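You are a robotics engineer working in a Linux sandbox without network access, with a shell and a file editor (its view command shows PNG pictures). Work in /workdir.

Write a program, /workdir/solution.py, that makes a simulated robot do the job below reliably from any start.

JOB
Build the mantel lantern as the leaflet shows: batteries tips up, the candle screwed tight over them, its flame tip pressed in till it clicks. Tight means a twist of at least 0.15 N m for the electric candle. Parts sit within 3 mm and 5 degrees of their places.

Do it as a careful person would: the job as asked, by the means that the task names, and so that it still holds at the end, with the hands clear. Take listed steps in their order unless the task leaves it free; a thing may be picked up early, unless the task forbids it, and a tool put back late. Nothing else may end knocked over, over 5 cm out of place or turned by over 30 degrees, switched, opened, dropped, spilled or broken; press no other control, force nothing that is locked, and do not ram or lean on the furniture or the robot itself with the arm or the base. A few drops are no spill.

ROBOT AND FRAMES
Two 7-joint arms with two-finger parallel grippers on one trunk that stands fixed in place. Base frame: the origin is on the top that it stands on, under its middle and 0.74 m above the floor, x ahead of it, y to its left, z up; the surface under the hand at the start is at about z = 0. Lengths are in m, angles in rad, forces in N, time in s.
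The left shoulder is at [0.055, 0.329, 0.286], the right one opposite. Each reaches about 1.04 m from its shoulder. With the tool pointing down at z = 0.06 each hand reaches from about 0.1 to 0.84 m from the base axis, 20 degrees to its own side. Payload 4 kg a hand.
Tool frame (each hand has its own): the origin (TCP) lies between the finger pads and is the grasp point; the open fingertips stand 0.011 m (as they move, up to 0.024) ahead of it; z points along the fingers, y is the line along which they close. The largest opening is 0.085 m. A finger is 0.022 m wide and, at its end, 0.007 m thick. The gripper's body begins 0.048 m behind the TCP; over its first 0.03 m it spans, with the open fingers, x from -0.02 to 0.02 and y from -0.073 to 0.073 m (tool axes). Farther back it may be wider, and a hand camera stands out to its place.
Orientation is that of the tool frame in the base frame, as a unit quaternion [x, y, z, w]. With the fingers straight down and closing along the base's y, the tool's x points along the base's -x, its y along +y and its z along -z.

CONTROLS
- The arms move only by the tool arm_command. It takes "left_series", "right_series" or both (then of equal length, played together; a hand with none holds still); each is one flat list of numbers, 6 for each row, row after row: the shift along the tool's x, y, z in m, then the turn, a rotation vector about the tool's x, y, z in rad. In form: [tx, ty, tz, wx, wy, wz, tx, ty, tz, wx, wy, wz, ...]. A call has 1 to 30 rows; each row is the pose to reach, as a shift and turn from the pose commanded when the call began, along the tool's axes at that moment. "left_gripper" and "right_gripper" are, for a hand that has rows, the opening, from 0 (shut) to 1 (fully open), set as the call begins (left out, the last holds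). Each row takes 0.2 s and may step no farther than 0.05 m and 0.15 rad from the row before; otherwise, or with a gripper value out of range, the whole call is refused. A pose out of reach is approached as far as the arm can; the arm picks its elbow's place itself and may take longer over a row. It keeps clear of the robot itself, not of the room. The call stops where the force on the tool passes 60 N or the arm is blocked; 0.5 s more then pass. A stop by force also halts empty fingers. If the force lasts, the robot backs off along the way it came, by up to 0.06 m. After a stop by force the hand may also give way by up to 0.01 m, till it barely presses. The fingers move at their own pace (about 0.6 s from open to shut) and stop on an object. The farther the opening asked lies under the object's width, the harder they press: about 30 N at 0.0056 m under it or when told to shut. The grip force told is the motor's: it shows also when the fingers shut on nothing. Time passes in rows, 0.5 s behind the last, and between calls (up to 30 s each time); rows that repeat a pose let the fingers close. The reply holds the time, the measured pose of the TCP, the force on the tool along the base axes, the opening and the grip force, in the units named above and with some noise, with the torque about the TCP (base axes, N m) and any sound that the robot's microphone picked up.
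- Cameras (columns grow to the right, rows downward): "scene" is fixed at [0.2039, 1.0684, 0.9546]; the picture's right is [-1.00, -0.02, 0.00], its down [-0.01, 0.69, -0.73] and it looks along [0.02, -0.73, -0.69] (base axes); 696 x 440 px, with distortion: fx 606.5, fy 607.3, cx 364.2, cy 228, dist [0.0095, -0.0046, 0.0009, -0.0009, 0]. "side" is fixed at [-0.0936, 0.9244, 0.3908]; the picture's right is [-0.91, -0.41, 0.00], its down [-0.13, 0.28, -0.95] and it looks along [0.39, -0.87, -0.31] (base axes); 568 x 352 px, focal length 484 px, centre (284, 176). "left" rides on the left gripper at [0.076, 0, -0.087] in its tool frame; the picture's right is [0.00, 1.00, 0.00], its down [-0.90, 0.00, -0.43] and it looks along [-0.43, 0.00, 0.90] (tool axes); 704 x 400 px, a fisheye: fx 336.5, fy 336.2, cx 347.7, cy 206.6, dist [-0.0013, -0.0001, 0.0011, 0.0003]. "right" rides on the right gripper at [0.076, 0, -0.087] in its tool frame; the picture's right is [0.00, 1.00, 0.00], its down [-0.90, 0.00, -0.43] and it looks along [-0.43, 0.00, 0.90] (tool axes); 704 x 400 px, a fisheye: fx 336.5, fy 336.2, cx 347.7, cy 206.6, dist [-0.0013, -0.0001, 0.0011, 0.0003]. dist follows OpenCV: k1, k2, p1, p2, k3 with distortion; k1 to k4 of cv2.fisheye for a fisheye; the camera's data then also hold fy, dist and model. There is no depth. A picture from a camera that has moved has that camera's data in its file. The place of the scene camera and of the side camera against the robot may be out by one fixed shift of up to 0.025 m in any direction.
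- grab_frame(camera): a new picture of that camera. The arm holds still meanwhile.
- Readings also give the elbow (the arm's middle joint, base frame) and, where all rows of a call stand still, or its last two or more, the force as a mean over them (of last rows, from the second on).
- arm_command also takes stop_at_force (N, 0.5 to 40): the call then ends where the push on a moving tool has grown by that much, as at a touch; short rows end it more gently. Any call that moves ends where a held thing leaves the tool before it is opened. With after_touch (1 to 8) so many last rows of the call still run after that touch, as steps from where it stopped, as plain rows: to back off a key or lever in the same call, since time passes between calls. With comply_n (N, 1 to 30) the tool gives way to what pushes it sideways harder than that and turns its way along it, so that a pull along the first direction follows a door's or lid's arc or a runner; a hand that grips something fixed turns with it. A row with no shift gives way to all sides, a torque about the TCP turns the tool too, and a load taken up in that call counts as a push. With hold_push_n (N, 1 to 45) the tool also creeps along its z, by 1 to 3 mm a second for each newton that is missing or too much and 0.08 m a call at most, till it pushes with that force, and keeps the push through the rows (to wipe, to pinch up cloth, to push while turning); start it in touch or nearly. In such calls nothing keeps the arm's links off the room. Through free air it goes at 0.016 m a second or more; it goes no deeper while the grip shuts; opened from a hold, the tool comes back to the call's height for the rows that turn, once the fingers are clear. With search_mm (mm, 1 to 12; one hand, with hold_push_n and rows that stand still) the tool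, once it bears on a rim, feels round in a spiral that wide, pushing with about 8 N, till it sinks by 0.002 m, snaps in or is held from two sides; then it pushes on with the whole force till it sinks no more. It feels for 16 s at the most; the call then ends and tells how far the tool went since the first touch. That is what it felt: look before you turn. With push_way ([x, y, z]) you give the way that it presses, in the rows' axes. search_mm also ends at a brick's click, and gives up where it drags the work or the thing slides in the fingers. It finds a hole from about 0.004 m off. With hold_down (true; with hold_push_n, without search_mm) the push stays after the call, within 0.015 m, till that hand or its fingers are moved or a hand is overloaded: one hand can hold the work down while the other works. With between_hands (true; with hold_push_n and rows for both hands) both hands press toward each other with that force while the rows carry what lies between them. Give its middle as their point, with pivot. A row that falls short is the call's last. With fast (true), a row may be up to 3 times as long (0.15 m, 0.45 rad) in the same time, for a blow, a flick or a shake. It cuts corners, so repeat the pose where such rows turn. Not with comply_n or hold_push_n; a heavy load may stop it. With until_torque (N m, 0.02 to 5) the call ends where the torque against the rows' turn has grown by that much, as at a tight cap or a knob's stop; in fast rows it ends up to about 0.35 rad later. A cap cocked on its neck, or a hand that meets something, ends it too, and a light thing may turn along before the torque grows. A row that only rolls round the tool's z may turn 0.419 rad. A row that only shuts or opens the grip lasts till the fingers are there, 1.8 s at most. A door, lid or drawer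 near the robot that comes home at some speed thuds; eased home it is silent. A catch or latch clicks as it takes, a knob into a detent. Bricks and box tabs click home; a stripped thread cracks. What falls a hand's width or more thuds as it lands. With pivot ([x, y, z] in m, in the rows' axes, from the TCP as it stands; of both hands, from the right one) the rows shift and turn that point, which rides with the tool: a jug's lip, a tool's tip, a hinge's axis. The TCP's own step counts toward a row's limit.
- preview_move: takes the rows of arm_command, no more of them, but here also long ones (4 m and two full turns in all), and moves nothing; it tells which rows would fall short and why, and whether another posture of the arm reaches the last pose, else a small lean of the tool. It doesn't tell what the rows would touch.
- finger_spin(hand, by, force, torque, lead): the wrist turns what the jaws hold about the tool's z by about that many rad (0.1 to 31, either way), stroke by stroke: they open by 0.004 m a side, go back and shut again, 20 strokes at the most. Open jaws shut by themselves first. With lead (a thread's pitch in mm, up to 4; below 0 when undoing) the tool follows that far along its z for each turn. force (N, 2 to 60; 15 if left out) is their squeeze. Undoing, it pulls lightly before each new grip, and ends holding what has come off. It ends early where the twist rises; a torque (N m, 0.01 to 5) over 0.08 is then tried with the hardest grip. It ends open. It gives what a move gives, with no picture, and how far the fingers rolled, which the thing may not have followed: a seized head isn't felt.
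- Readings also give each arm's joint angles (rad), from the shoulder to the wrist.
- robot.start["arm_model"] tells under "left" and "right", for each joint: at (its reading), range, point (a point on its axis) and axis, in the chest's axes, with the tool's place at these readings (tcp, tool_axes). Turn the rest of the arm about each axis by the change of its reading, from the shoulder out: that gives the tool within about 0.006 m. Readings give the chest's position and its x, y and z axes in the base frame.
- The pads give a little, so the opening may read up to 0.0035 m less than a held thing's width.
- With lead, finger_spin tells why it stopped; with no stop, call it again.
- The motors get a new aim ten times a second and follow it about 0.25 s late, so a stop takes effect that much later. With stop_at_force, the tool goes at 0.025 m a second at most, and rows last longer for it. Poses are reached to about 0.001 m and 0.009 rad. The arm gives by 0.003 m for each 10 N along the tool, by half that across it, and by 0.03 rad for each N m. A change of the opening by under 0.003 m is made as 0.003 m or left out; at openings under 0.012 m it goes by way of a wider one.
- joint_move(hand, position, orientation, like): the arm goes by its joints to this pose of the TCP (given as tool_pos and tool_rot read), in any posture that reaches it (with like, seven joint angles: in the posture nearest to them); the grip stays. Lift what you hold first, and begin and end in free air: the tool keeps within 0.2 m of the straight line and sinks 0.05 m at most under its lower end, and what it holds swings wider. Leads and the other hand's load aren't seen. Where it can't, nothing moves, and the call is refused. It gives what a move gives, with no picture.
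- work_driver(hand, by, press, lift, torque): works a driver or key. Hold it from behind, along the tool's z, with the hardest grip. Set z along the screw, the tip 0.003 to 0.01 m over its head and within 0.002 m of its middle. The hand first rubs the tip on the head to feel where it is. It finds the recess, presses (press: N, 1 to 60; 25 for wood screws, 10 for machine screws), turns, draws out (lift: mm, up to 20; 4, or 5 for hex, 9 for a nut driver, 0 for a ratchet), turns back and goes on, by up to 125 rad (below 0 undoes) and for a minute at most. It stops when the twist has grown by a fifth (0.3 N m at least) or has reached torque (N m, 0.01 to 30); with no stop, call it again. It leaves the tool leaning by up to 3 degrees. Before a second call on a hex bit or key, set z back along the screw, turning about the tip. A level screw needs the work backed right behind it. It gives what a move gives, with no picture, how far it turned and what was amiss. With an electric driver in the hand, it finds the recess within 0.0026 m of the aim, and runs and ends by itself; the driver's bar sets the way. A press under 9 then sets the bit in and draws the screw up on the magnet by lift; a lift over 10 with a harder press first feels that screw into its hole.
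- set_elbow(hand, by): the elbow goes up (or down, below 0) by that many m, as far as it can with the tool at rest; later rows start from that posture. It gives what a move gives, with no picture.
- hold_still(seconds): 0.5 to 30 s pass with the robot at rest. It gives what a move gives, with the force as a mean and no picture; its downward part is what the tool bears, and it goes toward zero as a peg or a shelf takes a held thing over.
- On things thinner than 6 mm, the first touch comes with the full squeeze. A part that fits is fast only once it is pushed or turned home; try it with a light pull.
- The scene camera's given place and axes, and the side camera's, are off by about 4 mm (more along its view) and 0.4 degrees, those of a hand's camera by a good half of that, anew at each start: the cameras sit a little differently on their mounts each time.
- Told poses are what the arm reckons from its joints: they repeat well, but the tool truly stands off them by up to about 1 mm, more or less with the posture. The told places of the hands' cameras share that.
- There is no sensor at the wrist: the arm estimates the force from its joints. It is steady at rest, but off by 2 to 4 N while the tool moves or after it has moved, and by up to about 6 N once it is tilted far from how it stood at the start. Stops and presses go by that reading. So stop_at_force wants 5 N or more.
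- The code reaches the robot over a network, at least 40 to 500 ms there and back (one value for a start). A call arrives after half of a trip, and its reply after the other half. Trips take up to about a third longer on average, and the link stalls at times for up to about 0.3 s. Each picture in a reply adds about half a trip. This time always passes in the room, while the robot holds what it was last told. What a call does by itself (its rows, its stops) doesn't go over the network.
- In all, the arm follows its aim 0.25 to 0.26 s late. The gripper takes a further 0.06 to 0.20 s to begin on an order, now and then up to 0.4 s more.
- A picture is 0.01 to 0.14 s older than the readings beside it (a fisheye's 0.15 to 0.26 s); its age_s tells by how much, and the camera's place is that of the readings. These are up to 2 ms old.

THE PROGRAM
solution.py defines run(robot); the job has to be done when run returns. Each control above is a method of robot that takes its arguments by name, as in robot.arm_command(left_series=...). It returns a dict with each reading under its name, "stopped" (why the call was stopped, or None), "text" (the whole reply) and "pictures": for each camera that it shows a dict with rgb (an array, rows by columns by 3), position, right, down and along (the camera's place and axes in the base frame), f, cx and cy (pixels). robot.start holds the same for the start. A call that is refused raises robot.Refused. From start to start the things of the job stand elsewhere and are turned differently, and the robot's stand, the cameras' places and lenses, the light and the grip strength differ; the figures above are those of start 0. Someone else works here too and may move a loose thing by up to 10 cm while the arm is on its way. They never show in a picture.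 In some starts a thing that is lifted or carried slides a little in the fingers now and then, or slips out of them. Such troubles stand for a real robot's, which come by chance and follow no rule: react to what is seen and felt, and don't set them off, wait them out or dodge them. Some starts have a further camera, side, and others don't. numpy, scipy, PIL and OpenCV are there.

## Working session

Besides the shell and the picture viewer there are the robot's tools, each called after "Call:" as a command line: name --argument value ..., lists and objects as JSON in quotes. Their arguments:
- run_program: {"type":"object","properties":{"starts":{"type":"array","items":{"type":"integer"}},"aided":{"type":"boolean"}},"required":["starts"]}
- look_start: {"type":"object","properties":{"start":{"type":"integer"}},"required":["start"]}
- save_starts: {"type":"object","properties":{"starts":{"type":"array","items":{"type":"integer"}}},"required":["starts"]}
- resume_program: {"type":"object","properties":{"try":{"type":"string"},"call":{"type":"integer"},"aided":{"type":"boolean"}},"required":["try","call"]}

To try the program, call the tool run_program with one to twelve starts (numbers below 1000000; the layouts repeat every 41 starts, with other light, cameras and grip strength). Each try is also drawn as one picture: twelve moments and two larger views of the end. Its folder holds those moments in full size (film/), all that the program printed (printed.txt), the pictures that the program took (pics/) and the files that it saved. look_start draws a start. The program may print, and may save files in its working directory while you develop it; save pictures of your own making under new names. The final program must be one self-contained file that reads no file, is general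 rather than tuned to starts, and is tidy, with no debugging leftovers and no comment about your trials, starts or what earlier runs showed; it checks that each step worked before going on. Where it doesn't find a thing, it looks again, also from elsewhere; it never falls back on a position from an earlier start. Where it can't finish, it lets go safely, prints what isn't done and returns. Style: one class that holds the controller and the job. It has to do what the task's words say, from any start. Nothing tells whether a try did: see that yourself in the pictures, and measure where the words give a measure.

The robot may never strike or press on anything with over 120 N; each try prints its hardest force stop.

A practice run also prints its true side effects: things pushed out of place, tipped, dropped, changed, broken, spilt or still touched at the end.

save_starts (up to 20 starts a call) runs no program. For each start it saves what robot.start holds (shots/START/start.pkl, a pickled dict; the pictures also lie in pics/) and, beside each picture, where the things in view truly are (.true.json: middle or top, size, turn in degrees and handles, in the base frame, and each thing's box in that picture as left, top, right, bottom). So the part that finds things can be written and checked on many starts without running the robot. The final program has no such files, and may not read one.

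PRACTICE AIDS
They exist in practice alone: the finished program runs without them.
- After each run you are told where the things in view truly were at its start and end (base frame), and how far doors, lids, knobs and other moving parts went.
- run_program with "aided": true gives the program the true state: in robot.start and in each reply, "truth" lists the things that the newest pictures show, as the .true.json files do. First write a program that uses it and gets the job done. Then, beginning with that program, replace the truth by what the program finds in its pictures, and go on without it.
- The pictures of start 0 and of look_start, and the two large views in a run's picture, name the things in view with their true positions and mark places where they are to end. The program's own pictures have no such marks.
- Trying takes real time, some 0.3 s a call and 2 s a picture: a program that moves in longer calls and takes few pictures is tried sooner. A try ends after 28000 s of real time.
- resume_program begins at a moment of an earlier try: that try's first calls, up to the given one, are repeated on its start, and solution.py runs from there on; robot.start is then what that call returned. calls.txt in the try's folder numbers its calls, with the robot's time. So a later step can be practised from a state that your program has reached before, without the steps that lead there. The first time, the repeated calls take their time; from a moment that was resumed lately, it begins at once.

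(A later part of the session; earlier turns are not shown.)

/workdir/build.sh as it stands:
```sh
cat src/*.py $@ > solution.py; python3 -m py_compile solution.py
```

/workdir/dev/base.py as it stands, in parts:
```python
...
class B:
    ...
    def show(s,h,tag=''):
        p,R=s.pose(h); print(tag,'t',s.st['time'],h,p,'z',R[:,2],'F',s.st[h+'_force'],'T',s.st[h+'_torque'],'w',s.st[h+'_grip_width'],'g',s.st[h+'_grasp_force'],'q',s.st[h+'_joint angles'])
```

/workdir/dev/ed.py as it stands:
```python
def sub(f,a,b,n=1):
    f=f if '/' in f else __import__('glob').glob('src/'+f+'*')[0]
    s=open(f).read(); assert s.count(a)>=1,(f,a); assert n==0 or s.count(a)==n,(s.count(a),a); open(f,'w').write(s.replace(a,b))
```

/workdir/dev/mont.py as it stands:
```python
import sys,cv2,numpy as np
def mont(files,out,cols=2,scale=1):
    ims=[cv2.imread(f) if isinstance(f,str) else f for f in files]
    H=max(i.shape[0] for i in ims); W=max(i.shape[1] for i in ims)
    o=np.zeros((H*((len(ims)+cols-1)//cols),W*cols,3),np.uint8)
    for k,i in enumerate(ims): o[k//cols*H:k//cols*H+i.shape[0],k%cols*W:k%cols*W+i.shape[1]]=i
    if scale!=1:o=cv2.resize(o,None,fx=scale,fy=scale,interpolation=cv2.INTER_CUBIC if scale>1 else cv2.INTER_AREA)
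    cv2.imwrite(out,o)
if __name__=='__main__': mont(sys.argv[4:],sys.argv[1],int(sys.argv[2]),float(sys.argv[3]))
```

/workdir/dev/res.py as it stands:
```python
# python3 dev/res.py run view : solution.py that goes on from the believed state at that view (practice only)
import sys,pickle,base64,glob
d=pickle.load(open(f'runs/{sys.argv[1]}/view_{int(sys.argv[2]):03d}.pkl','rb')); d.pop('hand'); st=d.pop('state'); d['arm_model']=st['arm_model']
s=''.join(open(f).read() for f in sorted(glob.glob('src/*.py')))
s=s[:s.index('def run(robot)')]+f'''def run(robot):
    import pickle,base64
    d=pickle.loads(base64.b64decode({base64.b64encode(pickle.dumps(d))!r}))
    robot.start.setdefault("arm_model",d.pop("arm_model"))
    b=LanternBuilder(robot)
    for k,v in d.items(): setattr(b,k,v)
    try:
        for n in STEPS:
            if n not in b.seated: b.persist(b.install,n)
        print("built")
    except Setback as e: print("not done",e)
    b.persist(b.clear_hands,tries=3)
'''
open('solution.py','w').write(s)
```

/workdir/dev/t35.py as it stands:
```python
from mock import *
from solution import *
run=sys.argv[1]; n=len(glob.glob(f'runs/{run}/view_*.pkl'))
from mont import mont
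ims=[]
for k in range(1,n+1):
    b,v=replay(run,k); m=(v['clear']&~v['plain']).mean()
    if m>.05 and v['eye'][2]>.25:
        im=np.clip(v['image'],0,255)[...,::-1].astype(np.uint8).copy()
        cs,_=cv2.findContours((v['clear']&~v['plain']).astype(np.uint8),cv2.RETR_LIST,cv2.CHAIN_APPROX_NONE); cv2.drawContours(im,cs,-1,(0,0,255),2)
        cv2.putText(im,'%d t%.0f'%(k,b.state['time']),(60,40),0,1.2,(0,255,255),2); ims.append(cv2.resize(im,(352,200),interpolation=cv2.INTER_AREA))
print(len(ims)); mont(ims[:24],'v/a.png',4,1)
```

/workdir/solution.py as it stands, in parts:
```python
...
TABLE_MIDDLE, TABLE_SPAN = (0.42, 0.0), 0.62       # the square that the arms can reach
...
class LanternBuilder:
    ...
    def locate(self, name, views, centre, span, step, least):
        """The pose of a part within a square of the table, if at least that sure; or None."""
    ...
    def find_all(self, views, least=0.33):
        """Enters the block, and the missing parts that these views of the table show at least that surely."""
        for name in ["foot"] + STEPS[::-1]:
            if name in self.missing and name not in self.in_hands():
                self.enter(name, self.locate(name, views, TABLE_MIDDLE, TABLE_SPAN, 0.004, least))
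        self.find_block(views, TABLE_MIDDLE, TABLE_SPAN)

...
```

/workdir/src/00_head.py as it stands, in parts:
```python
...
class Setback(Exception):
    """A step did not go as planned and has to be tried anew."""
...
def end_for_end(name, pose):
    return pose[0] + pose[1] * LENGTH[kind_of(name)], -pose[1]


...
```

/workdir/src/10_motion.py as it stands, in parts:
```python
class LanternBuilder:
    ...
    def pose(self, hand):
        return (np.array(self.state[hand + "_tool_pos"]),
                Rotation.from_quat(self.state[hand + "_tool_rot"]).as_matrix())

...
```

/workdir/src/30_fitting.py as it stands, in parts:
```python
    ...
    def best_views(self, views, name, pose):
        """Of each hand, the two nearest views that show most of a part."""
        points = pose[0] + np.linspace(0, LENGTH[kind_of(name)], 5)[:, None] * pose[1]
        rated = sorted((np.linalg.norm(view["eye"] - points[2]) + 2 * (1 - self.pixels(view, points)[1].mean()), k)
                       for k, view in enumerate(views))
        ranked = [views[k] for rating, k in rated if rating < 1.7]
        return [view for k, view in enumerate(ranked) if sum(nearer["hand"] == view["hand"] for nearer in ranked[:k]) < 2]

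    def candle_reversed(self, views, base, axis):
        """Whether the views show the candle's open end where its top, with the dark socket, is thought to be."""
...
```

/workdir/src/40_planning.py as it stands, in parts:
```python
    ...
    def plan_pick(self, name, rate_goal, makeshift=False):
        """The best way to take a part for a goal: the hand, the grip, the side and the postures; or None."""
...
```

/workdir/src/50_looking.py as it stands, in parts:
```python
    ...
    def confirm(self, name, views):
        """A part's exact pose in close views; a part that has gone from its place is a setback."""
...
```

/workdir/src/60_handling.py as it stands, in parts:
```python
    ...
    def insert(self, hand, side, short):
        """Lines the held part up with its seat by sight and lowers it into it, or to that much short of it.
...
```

```bash
cd /workdir && for f in $(grep -l -e "chimney slipped" -e "roof slipped" runs/*/log.txt); do echo "== $f"; grep -v -e ' view ' -e register -e 'block 0' $f | grep -A2 -B2 -e "chimney slipped" -e "roof slipped" | grep -v -e '!! ' -e '^--' | cut -c1-110; done | head -n 120
```

```text
== runs/020_start4/log.txt
[505] grasp [ 0.0002 -0.0002 -0.0007]
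[508] Setback: the chimney slipped out of the fingers
[529] refit chimney [ 0.0603  0.1726 -0.      0.      0.      1.    ] 0.5862 0.8485
[529] refit chimney [ 0.0948  0.1825  0.0293 -0.9712 -0.2383  0.    ] 0.2724 0.9742
[607] grasp [-0.0003 -0.0002 -0.0005]
[610] Setback: the roof slipped out of the fingers
[629] refit roof [ 0.2829  0.022  -0.      0.      0.      1.    ] 0.7412 0.9665
[629] plan roof 1.1115 left [ 0.  0. -1.] [0.9135 0.4067 0.    ]
== runs/022_start1/log.txt
[1417] Setback: the chimney does not sit in the fingers as it did
[1417] put down chimney 10.227 [0.55 0.28 0.  ] [0. 0. 1.]
[1424] Setback: the chimney slipped out of the fingers
== runs/024_start15/log.txt
[550] grasp [-0.0001 -0.0003 -0.0004]
[552] Setback: the roof slipped out of the fingers
[573] refit roof [ 0.6789 -0.0067 -0.      0.      0.      1.    ] 0.7471 0.9887
[573] plan roof 1.2774 right [ 0.  0. -1.] [-1.  0.  0.]
== runs/024_start17/log.txt
[617] grasp [-0.0012 -0.0003 -0.0004]
[621] Setback: the roof slipped out of the fingers
[639] refit roof [ 0.6186 -0.0328 -0.      0.      0.      1.    ] 0.7662 0.9887
[639] plan roof 1.3055 right [ 0.  0. -1.] [0.809  0.5878 0.    ]
== runs/025_start20/log.txt
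[543] grasp [-0.0008 -0.0001 -0.0002]
[548] Setback: the chimney slipped out of the fingers
[569] refit chimney [ 0.2954 -0.415  -0.      0.      0.      1.    ] 0.5602 0.8958
[569] plan chimney 0.8291 right [-0.2588  0.     -0.9659] [ 0.9781 -0.2079  0.    ]
== runs/025_start24/log.txt
[585] grasp [ 0.0002 -0.0002 -0.0003]
[588] Setback: the roof slipped out of the fingers
[604] refit roof [ 0.6091 -0.2318 -0.      0.      0.      1.    ] 0.7669 1.0098
[604] plan roof 1.2383 right [ 0.  0. -1.] [-0.5    0.866  0.   ]
== runs/026_start64/log.txt
[572] grasp [ 0.0001 -0.0004 -0.0002]
[576] Setback: the chimney slipped out of the fingers
[602] refit chimney [ 0.5536  0.0389 -0.      0.      0.      1.    ] 0.6504 0.8927
[602] plan chimney 0.3157 left [ 0.  0. -1.] [0.1045 0.9945 0.    ]
== runs/026_start69/log.txt
[654] grasp [-0.0003 -0.     -0.0004]
[657] Setback: the roof slipped out of the fingers
[676] refit roof [ 0.2276 -0.1232 -0.      0.      0.      1.    ] 0.7676 0.9786
[676] plan roof 2.3758 right [-0.2588  0.     -0.9659] [0.309  0.9511 0.    ]
[694] grasp [-0.0001  0.0002 -0.0004]
[699] Setback: the roof slipped out of the fingers
[717] refit roof [ 0.2694 -0.1626 -0.      0.      0.      1.    ] 0.7503 1.01
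[717] plan roof 2.3405 right [-0.2588  0.     -0.9659] [0.6691 0.7431 0.    ]
== runs/027_start46/log.txt
[508] grasp [0.0003 0.0001 0.0001]
[510] Setback: the chimney slipped out of the fingers
[532] refit chimney [ 0.6822  0.0285 -0.      0.      0.      1.    ] 0.5699 0.8567
[532] plan chimney 0.5307 left [ 0.  0. -1.] [-0.6691 -0.7431  0.    ]
== runs/028_start58/log.txt
[745] refit roof [ 0.6802 -0.1529  0.      0.      0.      1.    ] 0.6063 0.8837
[752] grasp [-0.0003 -0.0001 -0.0003]
[755] Setback: the roof slipped out of the fingers
[776] refit roof [ 0.6737 -0.1382  0.      0.      0.      1.    ] 0.6787 0.8751
== runs/029_start82/log.txt
[627] grasp [-0.0007  0.0009  0.0005]
[632] Setback: the chimney slipped out of the fingers
[650] refit chimney [ 0.1332 -0.2721  0.0293  0.6851 -0.7284  0.    ] 0.6938 0.8579
[650] refit chimney [ 0.1871 -0.3099  0.      0.      0.      1.    ] 0.2533 0.6691
== runs/029_start83/log.txt
[638] grasp [ 0.     -0.0002  0.0002]
[642] Setback: the roof slipped out of the fingers
[663] refit roof [ 0.2005  0.1249 -0.      0.      0.      1.    ] 0.7472 1.01
[663] plan roof 1.5364 right [ 0.  0. -1.] [-0.5    0.866  0.   ]
== runs/029_start87/log.txt
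[591] grasp [-0.0003 -0.0001 -0.0003]
[595] Setback: the chimney slipped out of the fingers
[615] refit chimney [ 0.6719  0.0186 -0.      0.      0.      1.    ] 0.598 0.8966
[615] plan chimney 0.4522 left [ 0.  0. -1.] [0.6691 0.7431 0.    ]
== runs/032_start109/log.txt
[554] grasp [-0.0001  0.0004 -0.0001]
[558] Setback: the roof slipped out of the fingers
[584] refit roof [ 0.556  -0.0864 -0.      0.      0.      1.    ] 0.7593 0.9686
[584] plan roof 1.2789 right [ 0.  0. -1.] [-0.9135  0.4067  0.    ]
== runs/036_start102/log.txt
[811] grasp [-0.0001  0.0003 -0.0002]
[815] Setback: the chimney slipped out of the fingers
[842] refit chimney [ 0.463  -0.6146  0.0293 -0.9869  0.1614  0.    ] 0.7069 0.881
[842] plan chimney 2.7226 right [ 0.8192  0.     -0.5736] [ 0.0499  0.305  -0.9511]
```

```bash
cd /workdir && python3 - <<'E'
import sys; sys.path.insert(0,'dev')
from ed import sub
sub('30','''        if may_turn and name not in self.seated and (self.candle_reversed(views, *pose) if name == "candle" else likeness < 0.5 and pose[1][2] < 0.7):
            other''','''        turnable = may_turn and name not in self.seated + ["chimney"]
        if turnable and (self.candle_reversed(views, *pose) if name == "candle" else likeness < 0.5 and pose[1][2] < 0.7):
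            other''')
sub('60','''            base, axis = self.confirm(name, views)
''','''            if share or self.best_views(views, name, self.parts[name]):
                self.confirm(name, views)
            base, axis = self.parts[name]
''')
sub('50','''            raise Setback(f"the {name} is not where it was")
        return pose
''','''            raise Setback(f"the {name} is not where it was")
''')
sub('70','''        if not plan and self.block and not self.block_shifted:''','''        if not plan and name == "chimney" and self.parts[name][1][2] < 0.7:       # either end may be its top
            self.parts[name] = end_for_end(name, self.parts[name])
            plan = self.plan_pick(name, self.best_seating)
        if not plan and self.block and not self.block_shifted:''')
E
grep -n "confirm(" src/*.py; ./build.sh; grep -n " 81[0-9]\.[0-9] s" runs/036_start102/calls.txt; grep -n "view 59" runs/036_start102/log.txt; grep -v -e ' view ' -e register -e 'block 0' runs/029_start82/log.txt | grep -A22 "chimney slipped" | cut -c1-150
```

```text
src/50_looking.py:87:    def confirm(self, name, views):
src/50_looking.py:127:                self.confirm("foot", views)
src/50_looking.py:175:            self.confirm("foot", views)
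src/60_handling.py:13:                self.confirm(name, views)
425:425 811.1 s arm_command
426:426 812.1 s arm_command
427:427 813.3 s arm_command
428:428 815.3 s joint_move
244:[832] view 59 right
[632] Setback: the chimney slipped out of the fingers
[650] refit chimney [ 0.1332 -0.2721  0.0293  0.6851 -0.7284  0.    ] 0.6938 0.8579
[650] refit chimney [ 0.1871 -0.3099  0.      0.      0.      1.    ] 0.2533 0.6691
[650] plan chimney 2.3497 right [ 0.7071  0.     -0.7071] [-0.3193 -0.3003 -0.8988]
[660] refit chimney [ 0.134  -0.2733  0.0293  0.6812 -0.7321  0.    ] 0.5455 0.5475
[664] refit chimney [ 0.1336 -0.274   0.0293  0.6859 -0.7277  0.    ] 0.4924 0.7682
[668] grasp [ 0.0016 -0.0014  0.0012]
[690] watcher left [0.1726 0.1726 0.2603] 2.3137 0.1211 0.9998 0.0
[692] refit foot [0.2293 0.0468 0.     0.     0.     1.    ] 0.6884 0.6693
[692] measure chimney [ 0.0021 -0.0001  0.0024] [ 0.6954  0.0001 -0.7186] 0.6959 0.6959 [ 0.2297  0.0468 -0.    ] 0.6878
[703] lower chimney 0.032 [0.2297 0.0469 0.0324] None [ 2.1 -2.5 -2.3]
[705] refit foot [0.2291 0.0468 0.     0.     0.     1.    ] 0.7592 0.4323
[705] measure chimney [ 0.0006 -0.0005  0.0011] [ 0.6906  0.0032 -0.7233] 0.6478 0.6476 [ 0.2298  0.0473 -0.    ] 0.7585
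[710] lower chimney 0.021 [0.2303 0.0481 0.0214] None [ 4.   0.5 -0.6]
[711] lower chimney 0.017 [0.2304 0.0479 0.0192] None [ 3.  -0.7  3.5]
[716] inspect chimney [-0.0011  0.0007 -0.0013] [ 0.022  -0.026   0.9994] 0.5008 0.6182
[716] plan roof 1.6895 left [ 0.  0. -1.] [-0.1045 -0.9945  0.    ]
[728] refit roof [ 0.2829 -0.1727  0.      0.      0.      1.    ] 0.2349 0.146
[728] refit roof [ 0.3073 -0.1597 -0.      0.      0.      1.    ] 0.6744 0.8394
[728] Setback: the roof is not where it was
[728] plan roof 1.559 left [ 0.  0. -1.] [-0.309  -0.9511  0.    ]
[734] refit roof [ 0.3072 -0.1596 -0.      0.      0.      1.    ] 0.6765 0.9468
[739] refit roof [ 0.3073 -0.1597 -0.      0.      0.      1.    ] 0.6173 0.8335
```

```bash
cd /workdir && python3 dev/res.py 036_start102 59; python3 -m py_compile solution.py
```

```text
(no output)
```

Call:
resume_program --try "036_start102" --call 428

```text
start 102: the program ran to its end; ended at 1192 s after 229 calls; force stops 0; side effects: none; picture: runs/037_start102/film.png
truly, at the start (base frame, m): lantern foot middle [0.308, -0.161, 0.025], turned -109.0 degrees; battery middle [0.344, -0.065, 0.025], turned 94.0 degrees; battery middle [0.143, -0.149, 0.025], turned -129.0 degrees; frosted glass chimney middle [0.294, -0.41, 0.068], turned 64.0 degrees; lantern roof middle [0.216, -0.3, 0.025], turned -25.0 degrees; electric candle middle [0.146, -0.042, 0.023], turned -2.0 degrees; flame tip middle [0.211, 0.24, 0.007], turned 156.0 degrees; leaflet middle [0.549, -0.195, 0.133], turned -85.0 degrees; parts block middle [0.24, 0.035, 0.009], turned -90.0 degrees
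truly, at the end (base frame, m): lantern foot middle [0.308, -0.161, 0.025], turned -111.0 degrees; battery middle [0.311, -0.154, 0.045], turned 84.0 degrees; battery middle [0.305, -0.17, 0.045], turned -87.0 degrees; frosted glass chimney middle [0.308, -0.161, 0.088], turned 143.0 degrees; lantern roof middle [0.308, -0.162, 0.171], turned -28.0 degrees; electric candle middle [0.308, -0.161, 0.058], turned 16.0 degrees; flame tip middle [0.308, -0.161, 0.107], turned -74.0 degrees; parts block middle [0.24, 0.035, 0.009], turned -90.0 degrees; leaflet middle [0.628, -0.183, 0.133], turned -92.0 degrees
Setback: the chimney is not where it was
Setback: the roof slipped out of the fingers
built
```

```bash
cd /workdir && sed -i 's/m>.05 and v\[.eye.\]\[2\]>.25/m>.02/' dev/t35.py && python3 dev/t35.py 037_start102 | tail -n 3;  grep -v -e register -e 'block 0' runs/037_start102/log.txt | cut -c1-130 | head -n 70
```

```text
40
[820] view 1 right
[825] view 2 right
[830] view 3 right
[830] refit chimney [ 0.4624  0.2827  0.0293 -0.0255 -0.9997  0.    ] 0.1351 0.8709
[830] refit chimney [ 0.3425  0.0299 -0.      0.      0.      1.    ] 0.1962 0.6263
[830] refit chimney [ 0.16   -0.3772 -0.      0.      0.      1.    ] 0.1249 0.628
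[830] refit chimney [ 0.4507  0.2405  0.0293 -0.4539 -0.891   0.    ] 0.1243 0.7424
[830] refit chimney [ 0.4509  0.2114  0.0293  0.5969 -0.8023  0.    ] 0.1301 0.5781
[836] view 4 left
[841] view 5 left
[846] view 6 left
[846] refit chimney [ 0.1856  0.4624  0.0293  0.843  -0.5379  0.    ] 0.2359 0.7471
[846] refit chimney [0.465  0.4276 0.0293 0.989  0.148  0.    ] 0.168 0.2832
[846] refit chimney [ 0.16   -0.3772 -0.      0.      0.      1.    ] 0.1221 0.583
[846] refit chimney [0.5221 0.4402 0.0293 0.9983 0.0577 0.    ] 0.2244 0.1594
[846] refit chimney [ 0.1115 -0.2308 -0.      0.      0.      1.    ] 0.1352 0.5334
[864] view 7 right
[869] view 8 right
[874] view 9 right
[874] refit chimney [ 0.1855  0.4625  0.0293  0.8429 -0.538   0.    ] 0.2361 0.7471
[874] refit chimney [0.4713 0.4026 0.0293 0.9139 0.4059 0.    ] 0.1655 0.247
[874] refit chimney [ 0.5224  0.4481  0.0293  1.     -0.0081  0.    ] 0.315 0.1594
[874] refit chimney [ 0.1598 -0.3749 -0.      0.      0.      1.    ] 0.1232 0.5732
[874] refit chimney [ 0.1135 -0.231   0.      0.      0.      1.    ] 0.1312 0.5481
[883] view 10 left
[888] view 11 left
[893] view 12 left
[893] refit chimney [-0.0989 -0.5965  0.0293  0.7506  0.6608  0.    ] 0.2787 0.8181
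[893] refit chimney [-0.1544 -0.6456  0.0293  0.7513  0.6599  0.    ] 0.4119 0.6759
[893] refit chimney [ 0.1856  0.4624  0.0293  0.8435 -0.5371  0.    ] 0.2361 0.7525
[893] refit chimney [ 0.2054 -0.3477 -0.      0.      0.      1.    ] 0.1359 0.6014
[893] refit chimney [ 0.707   0.2449 -0.      0.      0.      1.    ] 0.2188 0.5585
[904] view 13 right
[910] view 14 right
[915] view 15 right
[915] refit chimney [-0.0989 -0.5965  0.0293  0.7509  0.6604  0.    ] 0.2789 0.8181
[915] refit chimney [ 0.1695  0.4815  0.0293  0.6716 -0.7409  0.    ] 0.2813 0.7384
[915] refit chimney [-0.1566 -0.6476  0.0293  0.7513  0.66    0.    ] 0.4133 0.6757
[915] refit chimney [ 0.2052 -0.3479  0.      0.      0.      1.    ] 0.1358 0.6024
[915] refit chimney [ 0.1575 -0.383   0.      0.      0.      1.    ] 0.1428 0.5508
[915] plan chimney 4.1562 right [ 0.9962  0.     -0.0872] [-0.2893  0.3293 -0.8988]
[920] !! arm_command thud None
[929] view 16 right
[929] refit chimney [-0.155  -0.6511  0.0293  0.7089  0.7053  0.    ] 0.1628 0.1144
[929] refit chimney [-0.2871 -0.5095  0.0293  0.8394  0.5435  0.    ] 0.1948 0.2832
[929] refit chimney [-0.2353 -0.4668  0.0293  0.448  -0.894   0.    ] 0.1918 0.2465
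[929] refit chimney [-0.2216 -0.6587  0.0293  0.4072  0.9133  0.    ] 0.1801 0.4309
[929] Setback: the chimney is not where it was
[938] view 17 right
[943] view 18 right
[948] view 19 right
[948] refit chimney [ 0.4508 -0.1449  0.0293 -0.7291  0.6844  0.    ] 0.6441 0.8579
[948] refit chimney [ 0.3796 -0.1119 -0.      0.      0.      1.    ] 0.2441 0.592
[948] refit chimney [ 0.3643 -0.0721  0.0293 -0.6078 -0.7941  0.    ] 0.3852 0.7646
[948] refit chimney [-0.1027  0.4892  0.0293 -0.1179 -0.993   0.    ] 0.2185 0.6861
[948] plan chimney 2.3241 right [ 0.8192  0.     -0.5736] [-0.1071 -0.1141 -0.9877]
[964] view 20 right
[964] refit chimney [ 0.4494 -0.1438  0.0293 -0.7283  0.6853  0.    ] 0.6036 0.3124
[967] view 21 right
[967] refit chimney [ 0.4496 -0.1436  0.0293 -0.7286  0.6849  0.    ] 0.611 0.2745
[971] grasp [ 0.0002 -0.0001 -0.0004]
[993] watcher left [0.2605 0.2605 0.2418] 3.2076 0.1107 -0.891 0.0242
[994] view 22 left
[995] view 23 right
[995] refit foot [ 0.3051 -0.164  -0.      0.      0.      1.    ] 0.669 0.5834
[995] measure chimney [-0.0002  0.0003  0.    ] [ 0.8189 -0.0007 -0.5739] 0.7612 0.7609 [ 0.3056 -0.1644 -0.    ] 0.6643
[1004] lower chimney 0.032 [ 0.3059 -0.1651  0.0957] stopped in row 17 (right hand): the force on the tool changed by as much as w
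[1005] view 24 left
[1007] view 25 right
[1007] refit foot [ 0.3059 -0.1623  0.0001  0.      0.      1.    ] 0.6565 0.5566
```

View /workdir/v/a.png

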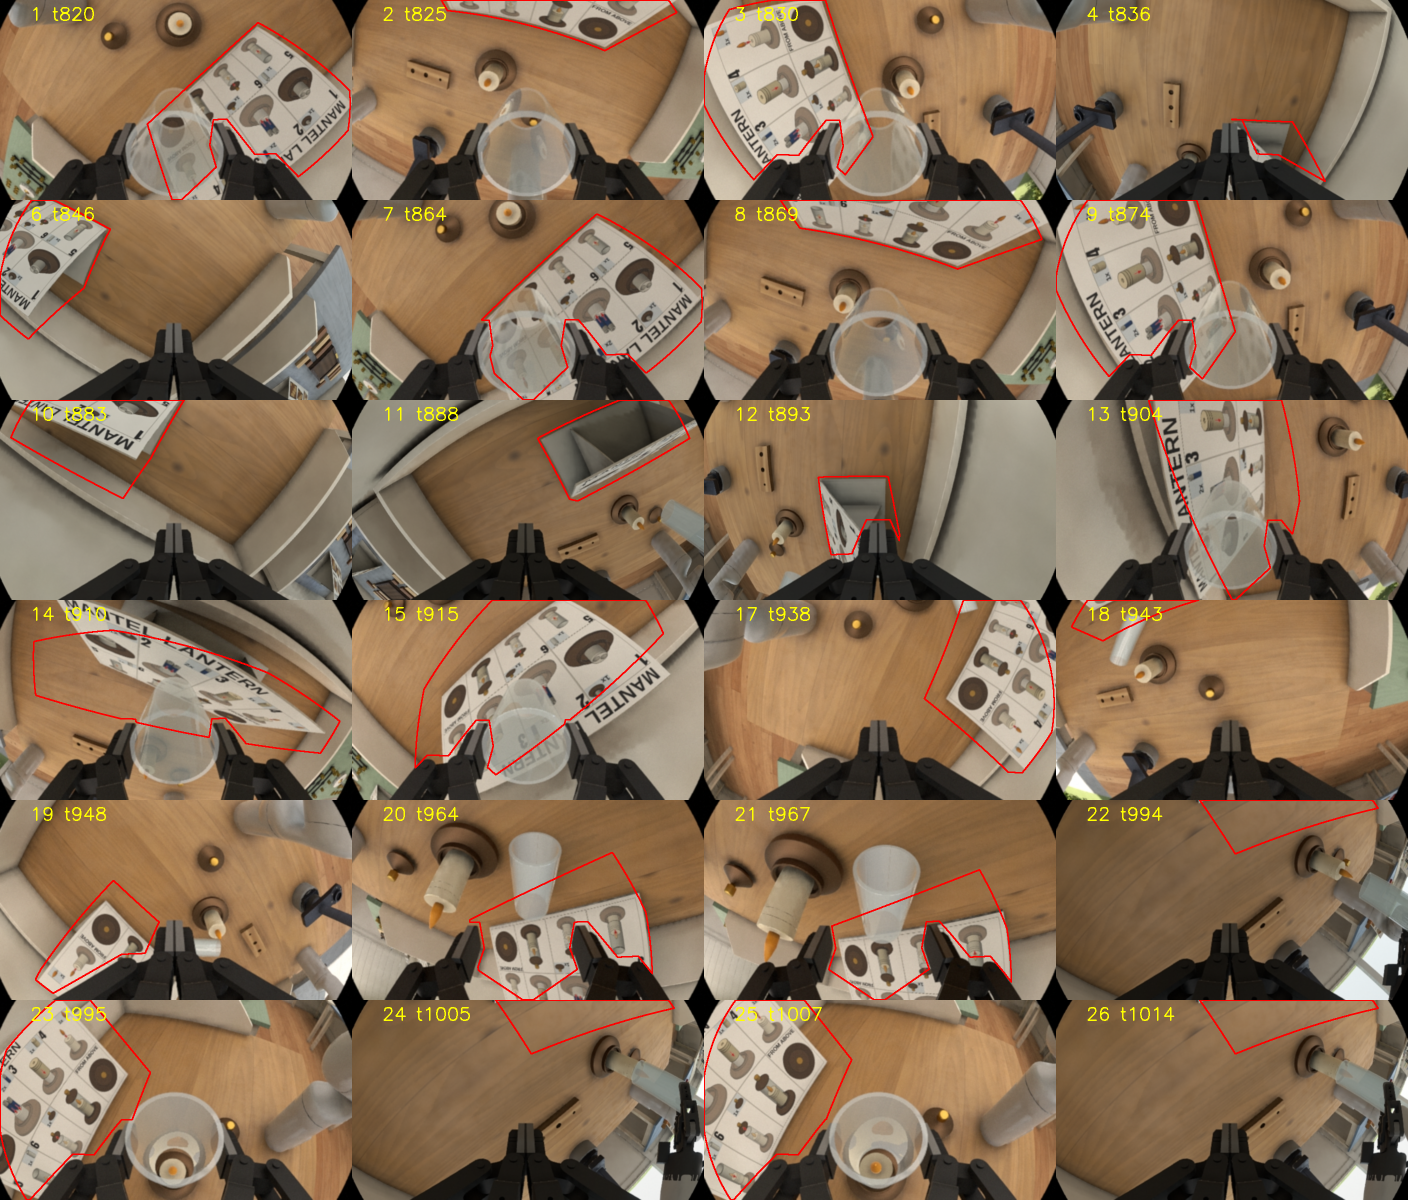

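```bash
cd /workdir && python3 - <<'E'
import sys; sys.path.insert(0,'dev')
from ed import sub
sub('50','''    def find_all(self, views, least=0.33):
        """Enters the block, and the missing parts that these views of the table show at least that surely."""''','''    def find_all(self, views):
        """Enters the missing parts and the block that these views of the table show."""''')
sub('50','''TABLE_MIDDLE, TABLE_SPAN, 0.004, least))''','''TABLE_MIDDLE, TABLE_SPAN, 0.004))''')
sub('50','''        for tried, (x, y) in enumerate(stations):''','''        for x, y in stations:''')
sub('50','''            self.find_all(views, 0.33 - 0.015 * tried)
''','''            self.find_all(views)
''')
sub('50','''middle, 0.13, 0.002, 0.35)''','''middle, 0.13, 0.002)''')
sub('30','''    def locate(self, name, views, centre, span, step, least):
        """The pose of a part within a square of the table, if at least that sure; or None."""''','''    def locate(self, name, views, centre, span, step):
        """The pose of a part within a square of the table, or None; after setbacks a less sure find will do."""''')
sub('30','''fitted[1] > least:''','''fitted[1] > 0.35 - 0.08 * self.restless:''')
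E
./build.sh; python3 -m py_compile solution.py; cp solution.py dev/good_038.py
```

```text
(no output)
```

Call:
run_program --starts '[123,124,125,126,127,128,129,130,172,132,133,134]'

```text
start 123: the program ran to its end; ended at 603 s after 351 calls; force stops 0; side effects: none; picture: runs/038_start123/film.png
truly, at the start (base frame, m): lantern foot middle [0.232, 0.047, 0.025], turned -64.0 degrees; battery middle [0.185, 0.339, 0.025], turned 109.0 degrees; battery middle [0.339, 0.154, 0.025], turned -171.0 degrees; frosted glass chimney middle [0.187, -0.176, 0.068], turned -12.0 degrees; lantern roof middle [0.287, -0.173, 0.025], turned 106.0 degrees; electric candle middle [0.297, 0.491, 0.023], turned 13.0 degrees; flame tip middle [0.334, 0.399, 0.007], turned 98.0 degrees; leaflet middle [0.486, 0.001, 0.133], turned -88.0 degrees; parts block middle [0.24, 0.235, 0.009], turned -90.0 degrees
truly, at the end (base frame, m): lantern foot middle [0.232, 0.047, 0.025], turned -68.0 degrees; battery middle [0.235, 0.039, 0.045], turned 88.0 degrees; battery middle [0.228, 0.055, 0.045], turned -160.0 degrees; frosted glass chimney middle [0.232, 0.046, 0.088], turned 11.0 degrees; lantern roof middle [0.233, 0.046, 0.171], turned 117.0 degrees; electric candle middle [0.232, 0.047, 0.058], turned 49.0 degrees; flame tip middle [0.232, 0.047, 0.107], turned 78.0 degrees; leaflet middle [0.486, 0.001, 0.133], turned -88.0 degrees; parts block middle [0.24, 0.235, 0.009], turned -90.0 degrees
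The lantern is built.

start 124: the program ran to its end; ended at 634 s after 347 calls; force stops 0; side effects: none; picture: runs/038_start124/film.png
truly, at the start (base frame, m): lantern foot middle [0.429, 0.123, 0.025], turned 5.0 degrees; battery middle [0.67, 0.109, 0.007], turned -4.0 degrees; battery middle [0.826, -0.089, 0.025], turned -136.0 degrees; frosted glass chimney middle [0.347, -0.06, 0.068], turned 142.0 degrees; lantern roof middle [0.191, 0.138, 0.025], turned 22.0 degrees; electric candle middle [0.639, 0.218, 0.023], turned -163.0 degrees; flame tip middle [0.291, 0.14, 0.007], turned 132.0 degrees; leaflet middle [0.473, -0.287, 0.133], turned -180.0 degrees; parts block middle [0.638, 0.052, 0.009], turned 152.0 degrees
truly, at the end (base frame, m): lantern foot middle [0.429, 0.123, 0.025], turned 3.0 degrees; battery middle [0.437, 0.124, 0.045], turned -149.0 degrees; battery middle [0.42, 0.123, 0.045], turned -153.0 degrees; frosted glass chimney middle [0.43, 0.124, 0.088], turned 165.0 degrees; lantern roof middle [0.429, 0.124, 0.171], turned -2.0 degrees; electric candle middle [0.429, 0.123, 0.058], turned -149.0 degrees; flame tip middle [0.429, 0.123, 0.107], turned -71.0 degrees; parts block middle [0.638, 0.052, 0.009], turned 152.0 degrees
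The lantern is built.

start 125: the program ran to its end; ended at 658 s after 349 calls; force stops 0; side effects: none; picture: runs/038_start125/film.png
truly, at the start (base frame, m): lantern foot middle [0.331, -0.157, 0.025], turned 144.0 degrees; battery middle [0.087, -0.018, 0.025], turned 87.0 degrees; battery middle [0.151, -0.292, 0.025], turned -92.0 degrees; frosted glass chimney middle [0.381, -0.431, 0.068], turned 151.0 degrees; lantern roof middle [0.269, -0.332, 0.025], turned 173.0 degrees; electric candle middle [0.293, 0.216, 0.023], turned 122.0 degrees; flame tip middle [0.138, -0.182, 0.007], turned -95.0 degrees; parts block middle [0.24, 0.035, 0.009], turned -90.0 degrees; leaflet middle [0.563, -0.208, 0.133], turned -88.0 degrees
truly, at the end (base frame, m): lantern foot middle [0.331, -0.157, 0.025], turned 142.0 degrees; battery middle [0.338, -0.162, 0.045], turned 46.0 degrees; battery middle [0.324, -0.151, 0.045], turned -172.0 degrees; frosted glass chimney middle [0.33, -0.158, 0.088], turned -157.0 degrees; lantern roof middle [0.33, -0.158, 0.171], turned -171.0 degrees; electric candle middle [0.331, -0.157, 0.058], turned 141.0 degrees; flame tip middle [0.331, -0.157, 0.107], turned 68.0 degrees; parts block middle [0.24, 0.035, 0.009], turned -90.0 degrees; leaflet middle [0.563, -0.208, 0.133], turned -88.0 degrees
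The lantern is built.

start 126: the program ran to its end; ended at 714 s after 380 calls; force stops 0; side effects: none; picture: runs/038_start126/film.png
truly, at the start (base frame, m): lantern foot middle [0.441, 0.017, 0.025], turned -166.0 degrees; battery middle [0.658, -0.103, 0.025], turned 7.0 degrees; battery middle [0.556, -0.092, 0.025], turned 149.0 degrees; frosted glass chimney middle [0.308, 0.24, 0.068], turned 27.0 degrees; lantern roof middle [0.297, -0.021, 0.025], turned 21.0 degrees; electric candle middle [0.848, 0.075, 0.023], turned 160.0 degrees; flame tip middle [0.676, 0.159, 0.007], turned 47.0 degrees; leaflet middle [0.509, -0.264, 0.133], turned 171.0 degrees; parts block middle [0.635, 0.06, 0.009], turned 180.0 degrees
truly, at the end (base frame, m): lantern foot middle [0.441, 0.017, 0.025], turned -170.0 degrees; battery middle [0.432, 0.016, 0.045], turned 48.0 degrees; battery middle [0.45, 0.019, 0.045], turned 146.0 degrees; frosted glass chimney middle [0.44, 0.017, 0.088], turned 67.0 degrees; lantern roof middle [0.441, 0.017, 0.171], turned 41.0 degrees; electric candle middle [0.441, 0.017, 0.058], turned -159.0 degrees; flame tip middle [0.441, 0.017, 0.107], turned -138.0 degrees; leaflet middle [0.509, -0.264, 0.133], turned 171.0 degrees; parts block middle [0.635, 0.06, 0.009], turned 180.0 degrees
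The lantern is built.

start 127: the program ran to its end; ended at 723 s after 352 calls; force stops 0; side effects: none; picture: runs/038_start127/film.png
truly, at the start (base frame, m): lantern foot middle [0.448, -0.013, 0.025], turned -99.0 degrees; battery middle [0.76, -0.063, 0.025], turned 175.0 degrees; battery middle [0.553, -0.031, 0.025], turned -61.0 degrees; frosted glass chimney middle [0.061, 0.168, 0.068], turned 24.0 degrees; lantern roof middle [0.284, 0.025, 0.025], turned -122.0 degrees; electric candle middle [0.574, 0.276, 0.023], turned -103.0 degrees; flame tip middle [0.629, -0.043, 0.007], turned -4.0 degrees; leaflet middle [0.52, -0.277, 0.133], turned 164.0 degrees; parts block middle [0.635, 0.06, 0.009], turned 180.0 degrees
truly, at the end (base frame, m): lantern foot middle [0.448, -0.012, 0.025], turned -101.0 degrees; battery middle [0.447, -0.021, 0.045], turned -83.0 degrees; battery middle [0.45, -0.004, 0.045], turned -72.0 degrees; frosted glass chimney middle [0.448, -0.013, 0.088], turned -28.0 degrees; lantern roof middle [0.449, -0.013, 0.171], turned -146.0 degrees; electric candle middle [0.448, -0.012, 0.058], turned 67.0 degrees; flame tip middle [0.448, -0.012, 0.107], turned 134.0 degrees; parts block middle [0.635, 0.06, 0.009], turned 180.0 degrees; leaflet middle [0.52, -0.277, 0.133], turned 164.0 degrees
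The lantern is built.

start 128: the program ran to its end; ended at 728 s after 397 calls; force stops 0; side effects: none; picture: runs/038_start128/film.png
truly, at the start (base frame, m): lantern foot middle [0.467, -0.119, 0.025], turned -2.0 degrees; battery middle [0.291, 0.015, 0.025], turned -47.0 degrees; battery middle [0.286, -0.157, 0.025], turned -154.0 degrees; frosted glass chimney middle [0.684, 0.023, 0.068], turned -20.0 degrees; lantern roof middle [0.59, -0.242, 0.025], turned 167.0 degrees; electric candle middle [0.082, -0.076, 0.023], turned -104.0 degrees; flame tip middle [0.559, 0.008, 0.007], turned 106.0 degrees; leaflet middle [0.552, 0.247, 0.133], turned -9.0 degrees; parts block middle [0.265, -0.06, 0.009], turned 0.0 degrees
truly, at the end (base frame, m): lantern foot middle [0.467, -0.118, 0.025], turned -8.0 degrees; battery middle [0.459, -0.116, 0.045], turned -148.0 degrees; battery middle [0.475, -0.119, 0.045], turned -139.0 degrees; frosted glass chimney middle [0.467, -0.119, 0.088], turned -24.0 degrees; lantern roof middle [0.467, -0.118, 0.171], turned -173.0 degrees; electric candle middle [0.467, -0.118, 0.058], turned 135.0 degrees; flame tip middle [0.467, -0.118, 0.107], turned -62.0 degrees; leaflet middle [0.552, 0.247, 0.133], turned -9.0 degrees; parts block middle [0.265, -0.06, 0.009], turned 0.0 degrees
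The lantern is built.

start 129: the program ran to its end; ended at 693 s after 377 calls; force stops 0; side effects: none; picture: runs/038_start129/film.png
truly, at the start (base frame, m): lantern foot middle [0.26, -0.038, 0.025], turned 158.0 degrees; battery middle [0.376, 0.269, 0.025], turned -142.0 degrees; battery middle [0.408, 0.124, 0.025], turned -176.0 degrees; frosted glass chimney middle [0.24, -0.235, 0.068], turned -51.0 degrees; lantern roof middle [0.377, -0.242, 0.025], turned 63.0 degrees; electric candle middle [0.316, 0.393, 0.023], turned -153.0 degrees; flame tip middle [0.295, 0.178, 0.007], turned -58.0 degrees; leaflet middle [0.563, 0.008, 0.133], turned -85.0 degrees; parts block middle [0.24, 0.185, 0.009], turned -90.0 degrees
truly, at the end (base frame, m): lantern foot middle [0.26, -0.038, 0.025], turned 156.0 degrees; battery middle [0.253, -0.034, 0.045], turned 164.0 degrees; battery middle [0.268, -0.041, 0.045], turned -154.0 degrees; frosted glass chimney middle [0.261, -0.038, 0.088], turned -39.0 degrees; lantern roof middle [0.261, -0.037, 0.171], turned 100.0 degrees; electric candle middle [0.26, -0.038, 0.058], turned 28.0 degrees; flame tip middle [0.26, -0.038, 0.107], turned 71.0 degrees; leaflet middle [0.563, 0.008, 0.133], turned -85.0 degrees; parts block middle [0.24, 0.185, 0.009], turned -90.0 degrees
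Setback: the fingers did not close on the candle
Setback: the candle is not where it was
The lantern is built.

start 130: the program ran to its end; ended at 695 s after 391 calls; force stops 0; side effects: none; picture: runs/038_start130/film.png
truly, at the start (base frame, m): lantern foot middle [0.282, -0.135, 0.025], turned 47.0 degrees; battery middle [0.101, -0.145, 0.025], turned -40.0 degrees; battery middle [0.146, 0.099, 0.025], turned -22.0 degrees; frosted glass chimney middle [0.307, -0.435, 0.068], turned 30.0 degrees; lantern roof middle [0.136, -0.217, 0.025], turned -102.0 degrees; electric candle middle [0.14, -0.024, 0.023], turned -137.0 degrees; flame tip middle [0.196, 0.165, 0.007], turned -4.0 degrees; leaflet middle [0.553, -0.268, 0.133], turned -110.0 degrees; parts block middle [0.24, 0.035, 0.009], turned -90.0 degrees
truly, at the end (base frame, m): lantern foot middle [0.282, -0.135, 0.025], turned 45.0 degrees; battery middle [0.288, -0.129, 0.045], turned -22.0 degrees; battery middle [0.276, -0.141, 0.045], turned 24.0 degrees; frosted glass chimney middle [0.281, -0.135, 0.088], turned 86.0 degrees; lantern roof middle [0.282, -0.136, 0.171], turned -86.0 degrees; electric candle middle [0.282, -0.135, 0.058], turned 86.0 degrees; flame tip middle [0.282, -0.135, 0.107], turned 111.0 degrees; leaflet middle [0.553, -0.268, 0.133], turned -110.0 degrees; parts block middle [0.24, 0.035, 0.009], turned -90.0 degrees
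The lantern is built.

start 172: the program ran to its end; ended at 721 s after 372 calls; force stops 0; side effects: none; picture: runs/038_start172/film.png
truly, at the start (base frame, m): lantern foot middle [0.487, -0.077, 0.025], turned -65.0 degrees; battery middle [0.153, 0.08, 0.025], turned 74.0 degrees; battery middle [0.228, 0.018, 0.025], turned 42.0 degrees; frosted glass chimney middle [0.638, 0.055, 0.068], turned 141.0 degrees; lantern roof middle [0.657, -0.169, 0.025], turned 159.0 degrees; electric candle middle [0.14, -0.168, 0.023], turned -167.0 degrees; flame tip middle [0.365, -0.123, 0.007], turned -12.0 degrees; leaflet middle [0.508, 0.274, 0.133], turned 15.0 degrees; parts block middle [0.281, -0.146, 0.009], turned 9.0 degrees
truly, at the end (base frame, m): lantern foot middle [0.487, -0.077, 0.025], turned -65.0 degrees; battery middle [0.491, -0.085, 0.045], turned 11.0 degrees; battery middle [0.484, -0.069, 0.045], turned 14.0 degrees; frosted glass chimney middle [0.488, -0.076, 0.088], turned 132.0 degrees; lantern roof middle [0.488, -0.076, 0.171], turned 175.0 degrees; electric candle middle [0.487, -0.077, 0.058], turned 144.0 degrees; flame tip middle [0.487, -0.077, 0.107], turned 171.0 degrees; parts block middle [0.251, -0.149, 0.009], turned 8.0 degrees; leaflet middle [0.508, 0.274, 0.133], turned 15.0 degrees
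The lantern is built.

start 132: the program ran to its end; ended at 697 s after 384 calls; force stops 0; side effects: none; picture: runs/038_start132/film.png
truly, at the start (base frame, m): lantern foot middle [0.46, -0.084, 0.025], turned 77.0 degrees; battery middle [0.082, 0.072, 0.025], turned -10.0 degrees; battery middle [0.475, 0.01, 0.025], turned 57.0 degrees; frosted glass chimney middle [0.68, 0.021, 0.068], turned 31.0 degrees; lantern roof middle [0.692, -0.08, 0.025], turned -162.0 degrees; electric candle middle [0.307, 0.024, 0.023], turned 40.0 degrees; flame tip middle [0.593, 0.018, 0.007], turned 122.0 degrees; leaflet middle [0.387, 0.245, 0.133], turned 18.0 degrees; parts block middle [0.265, -0.06, 0.009], turned 0.0 degrees
truly, at the end (base frame, m): lantern foot middle [0.46, -0.084, 0.025], turned 73.0 degrees; battery middle [0.458, -0.093, 0.045], turned 7.0 degrees; battery middle [0.463, -0.076, 0.045], turned 45.0 degrees; frosted glass chimney middle [0.459, -0.085, 0.088], turned 6.0 degrees; lantern roof middle [0.46, -0.085, 0.171], turned -149.0 degrees; electric candle middle [0.46, -0.084, 0.058], turned 93.0 degrees; flame tip middle [0.46, -0.084, 0.107], turned -78.0 degrees; parts block middle [0.265, -0.06, 0.009], turned 0.0 degrees; leaflet middle [0.387, 0.245, 0.133], turned 18.0 degrees
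Setback: the candle is not where it was
The lantern is built.

start 133: the program ran to its end; ended at 576 s after 345 calls; force stops 0; side effects: none; picture: runs/038_start133/film.png
truly, at the start (base frame, m): lantern foot middle [0.263, -0.065, 0.025], turned -18.0 degrees; battery middle [0.14, 0.055, 0.025], turned -159.0 degrees; battery middle [0.164, 0.162, 0.025], turned 12.0 degrees; frosted glass chimney middle [0.061, -0.131, 0.068], turned 44.0 degrees; lantern roof middle [0.397, -0.314, 0.025], turned -78.0 degrees; electric candle middle [0.363, 0.162, 0.023], turned -21.0 degrees; flame tip middle [0.335, -0.214, 0.007], turned -56.0 degrees; leaflet middle [0.572, -0.12, 0.133], turned -90.0 degrees; parts block middle [0.24, 0.135, 0.009], turned -90.0 degrees
truly, at the end (base frame, m): lantern foot middle [0.263, -0.065, 0.025], turned -19.0 degrees; battery middle [0.271, -0.069, 0.045], turned -176.0 degrees; battery middle [0.255, -0.062, 0.045], turned -14.0 degrees; frosted glass chimney middle [0.262, -0.065, 0.088], turned 72.0 degrees; lantern roof middle [0.262, -0.064, 0.171], turned -34.0 degrees; electric candle middle [0.263, -0.065, 0.058], turned -19.0 degrees; flame tip middle [0.263, -0.065, 0.107], turned -43.0 degrees; parts block middle [0.24, 0.135, 0.009], turned -90.0 degrees; leaflet middle [0.572, -0.12, 0.133], turned -90.0 degrees
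The lantern is built.

start 134: the program ran to its end; ended at 740 s after 430 calls; force stops 0; side effects: none; picture: runs/038_start134/film.png
truly, at the start (base frame, m): lantern foot middle [0.467, -0.022, 0.025], turned 14.0 degrees; battery middle [0.729, -0.06, 0.025], turned -61.0 degrees; battery middle [0.288, -0.079, 0.025], turned 25.0 degrees; frosted glass chimney middle [0.235, 0.139, 0.068], turned 62.0 degrees; lantern roof middle [0.388, 0.109, 0.025], turned -80.0 degrees; electric candle middle [0.847, 0.112, 0.023], turned 136.0 degrees; flame tip middle [0.678, 0.15, 0.007], turned 10.0 degrees; leaflet middle [0.486, -0.278, 0.133], turned 180.0 degrees; parts block middle [0.635, 0.06, 0.009], turned -180.0 degrees
truly, at the end (base frame, m): lantern foot middle [0.468, -0.022, 0.025], turned 11.0 degrees; battery middle [0.46, -0.023, 0.045], turned 143.0 degrees; battery middle [0.476, -0.02, 0.045], turned 42.0 degrees; frosted glass chimney middle [0.468, -0.022, 0.088], turned 28.0 degrees; lantern roof middle [0.469, -0.022, 0.171], turned -99.0 degrees; electric candle middle [0.468, -0.022, 0.058], turned 34.0 degrees; flame tip middle [0.468, -0.022, 0.107], turned -139.0 degrees; parts block middle [0.635, 0.06, 0.009], turned -180.0 degrees; leaflet middle [0.486, -0.278, 0.133], turned 180.0 degrees
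Setback: the battery 2 slipped out of the fingers
Setback: the battery 2 is not where it was
Setback: the candle is not where it was
The lantern is built.
```

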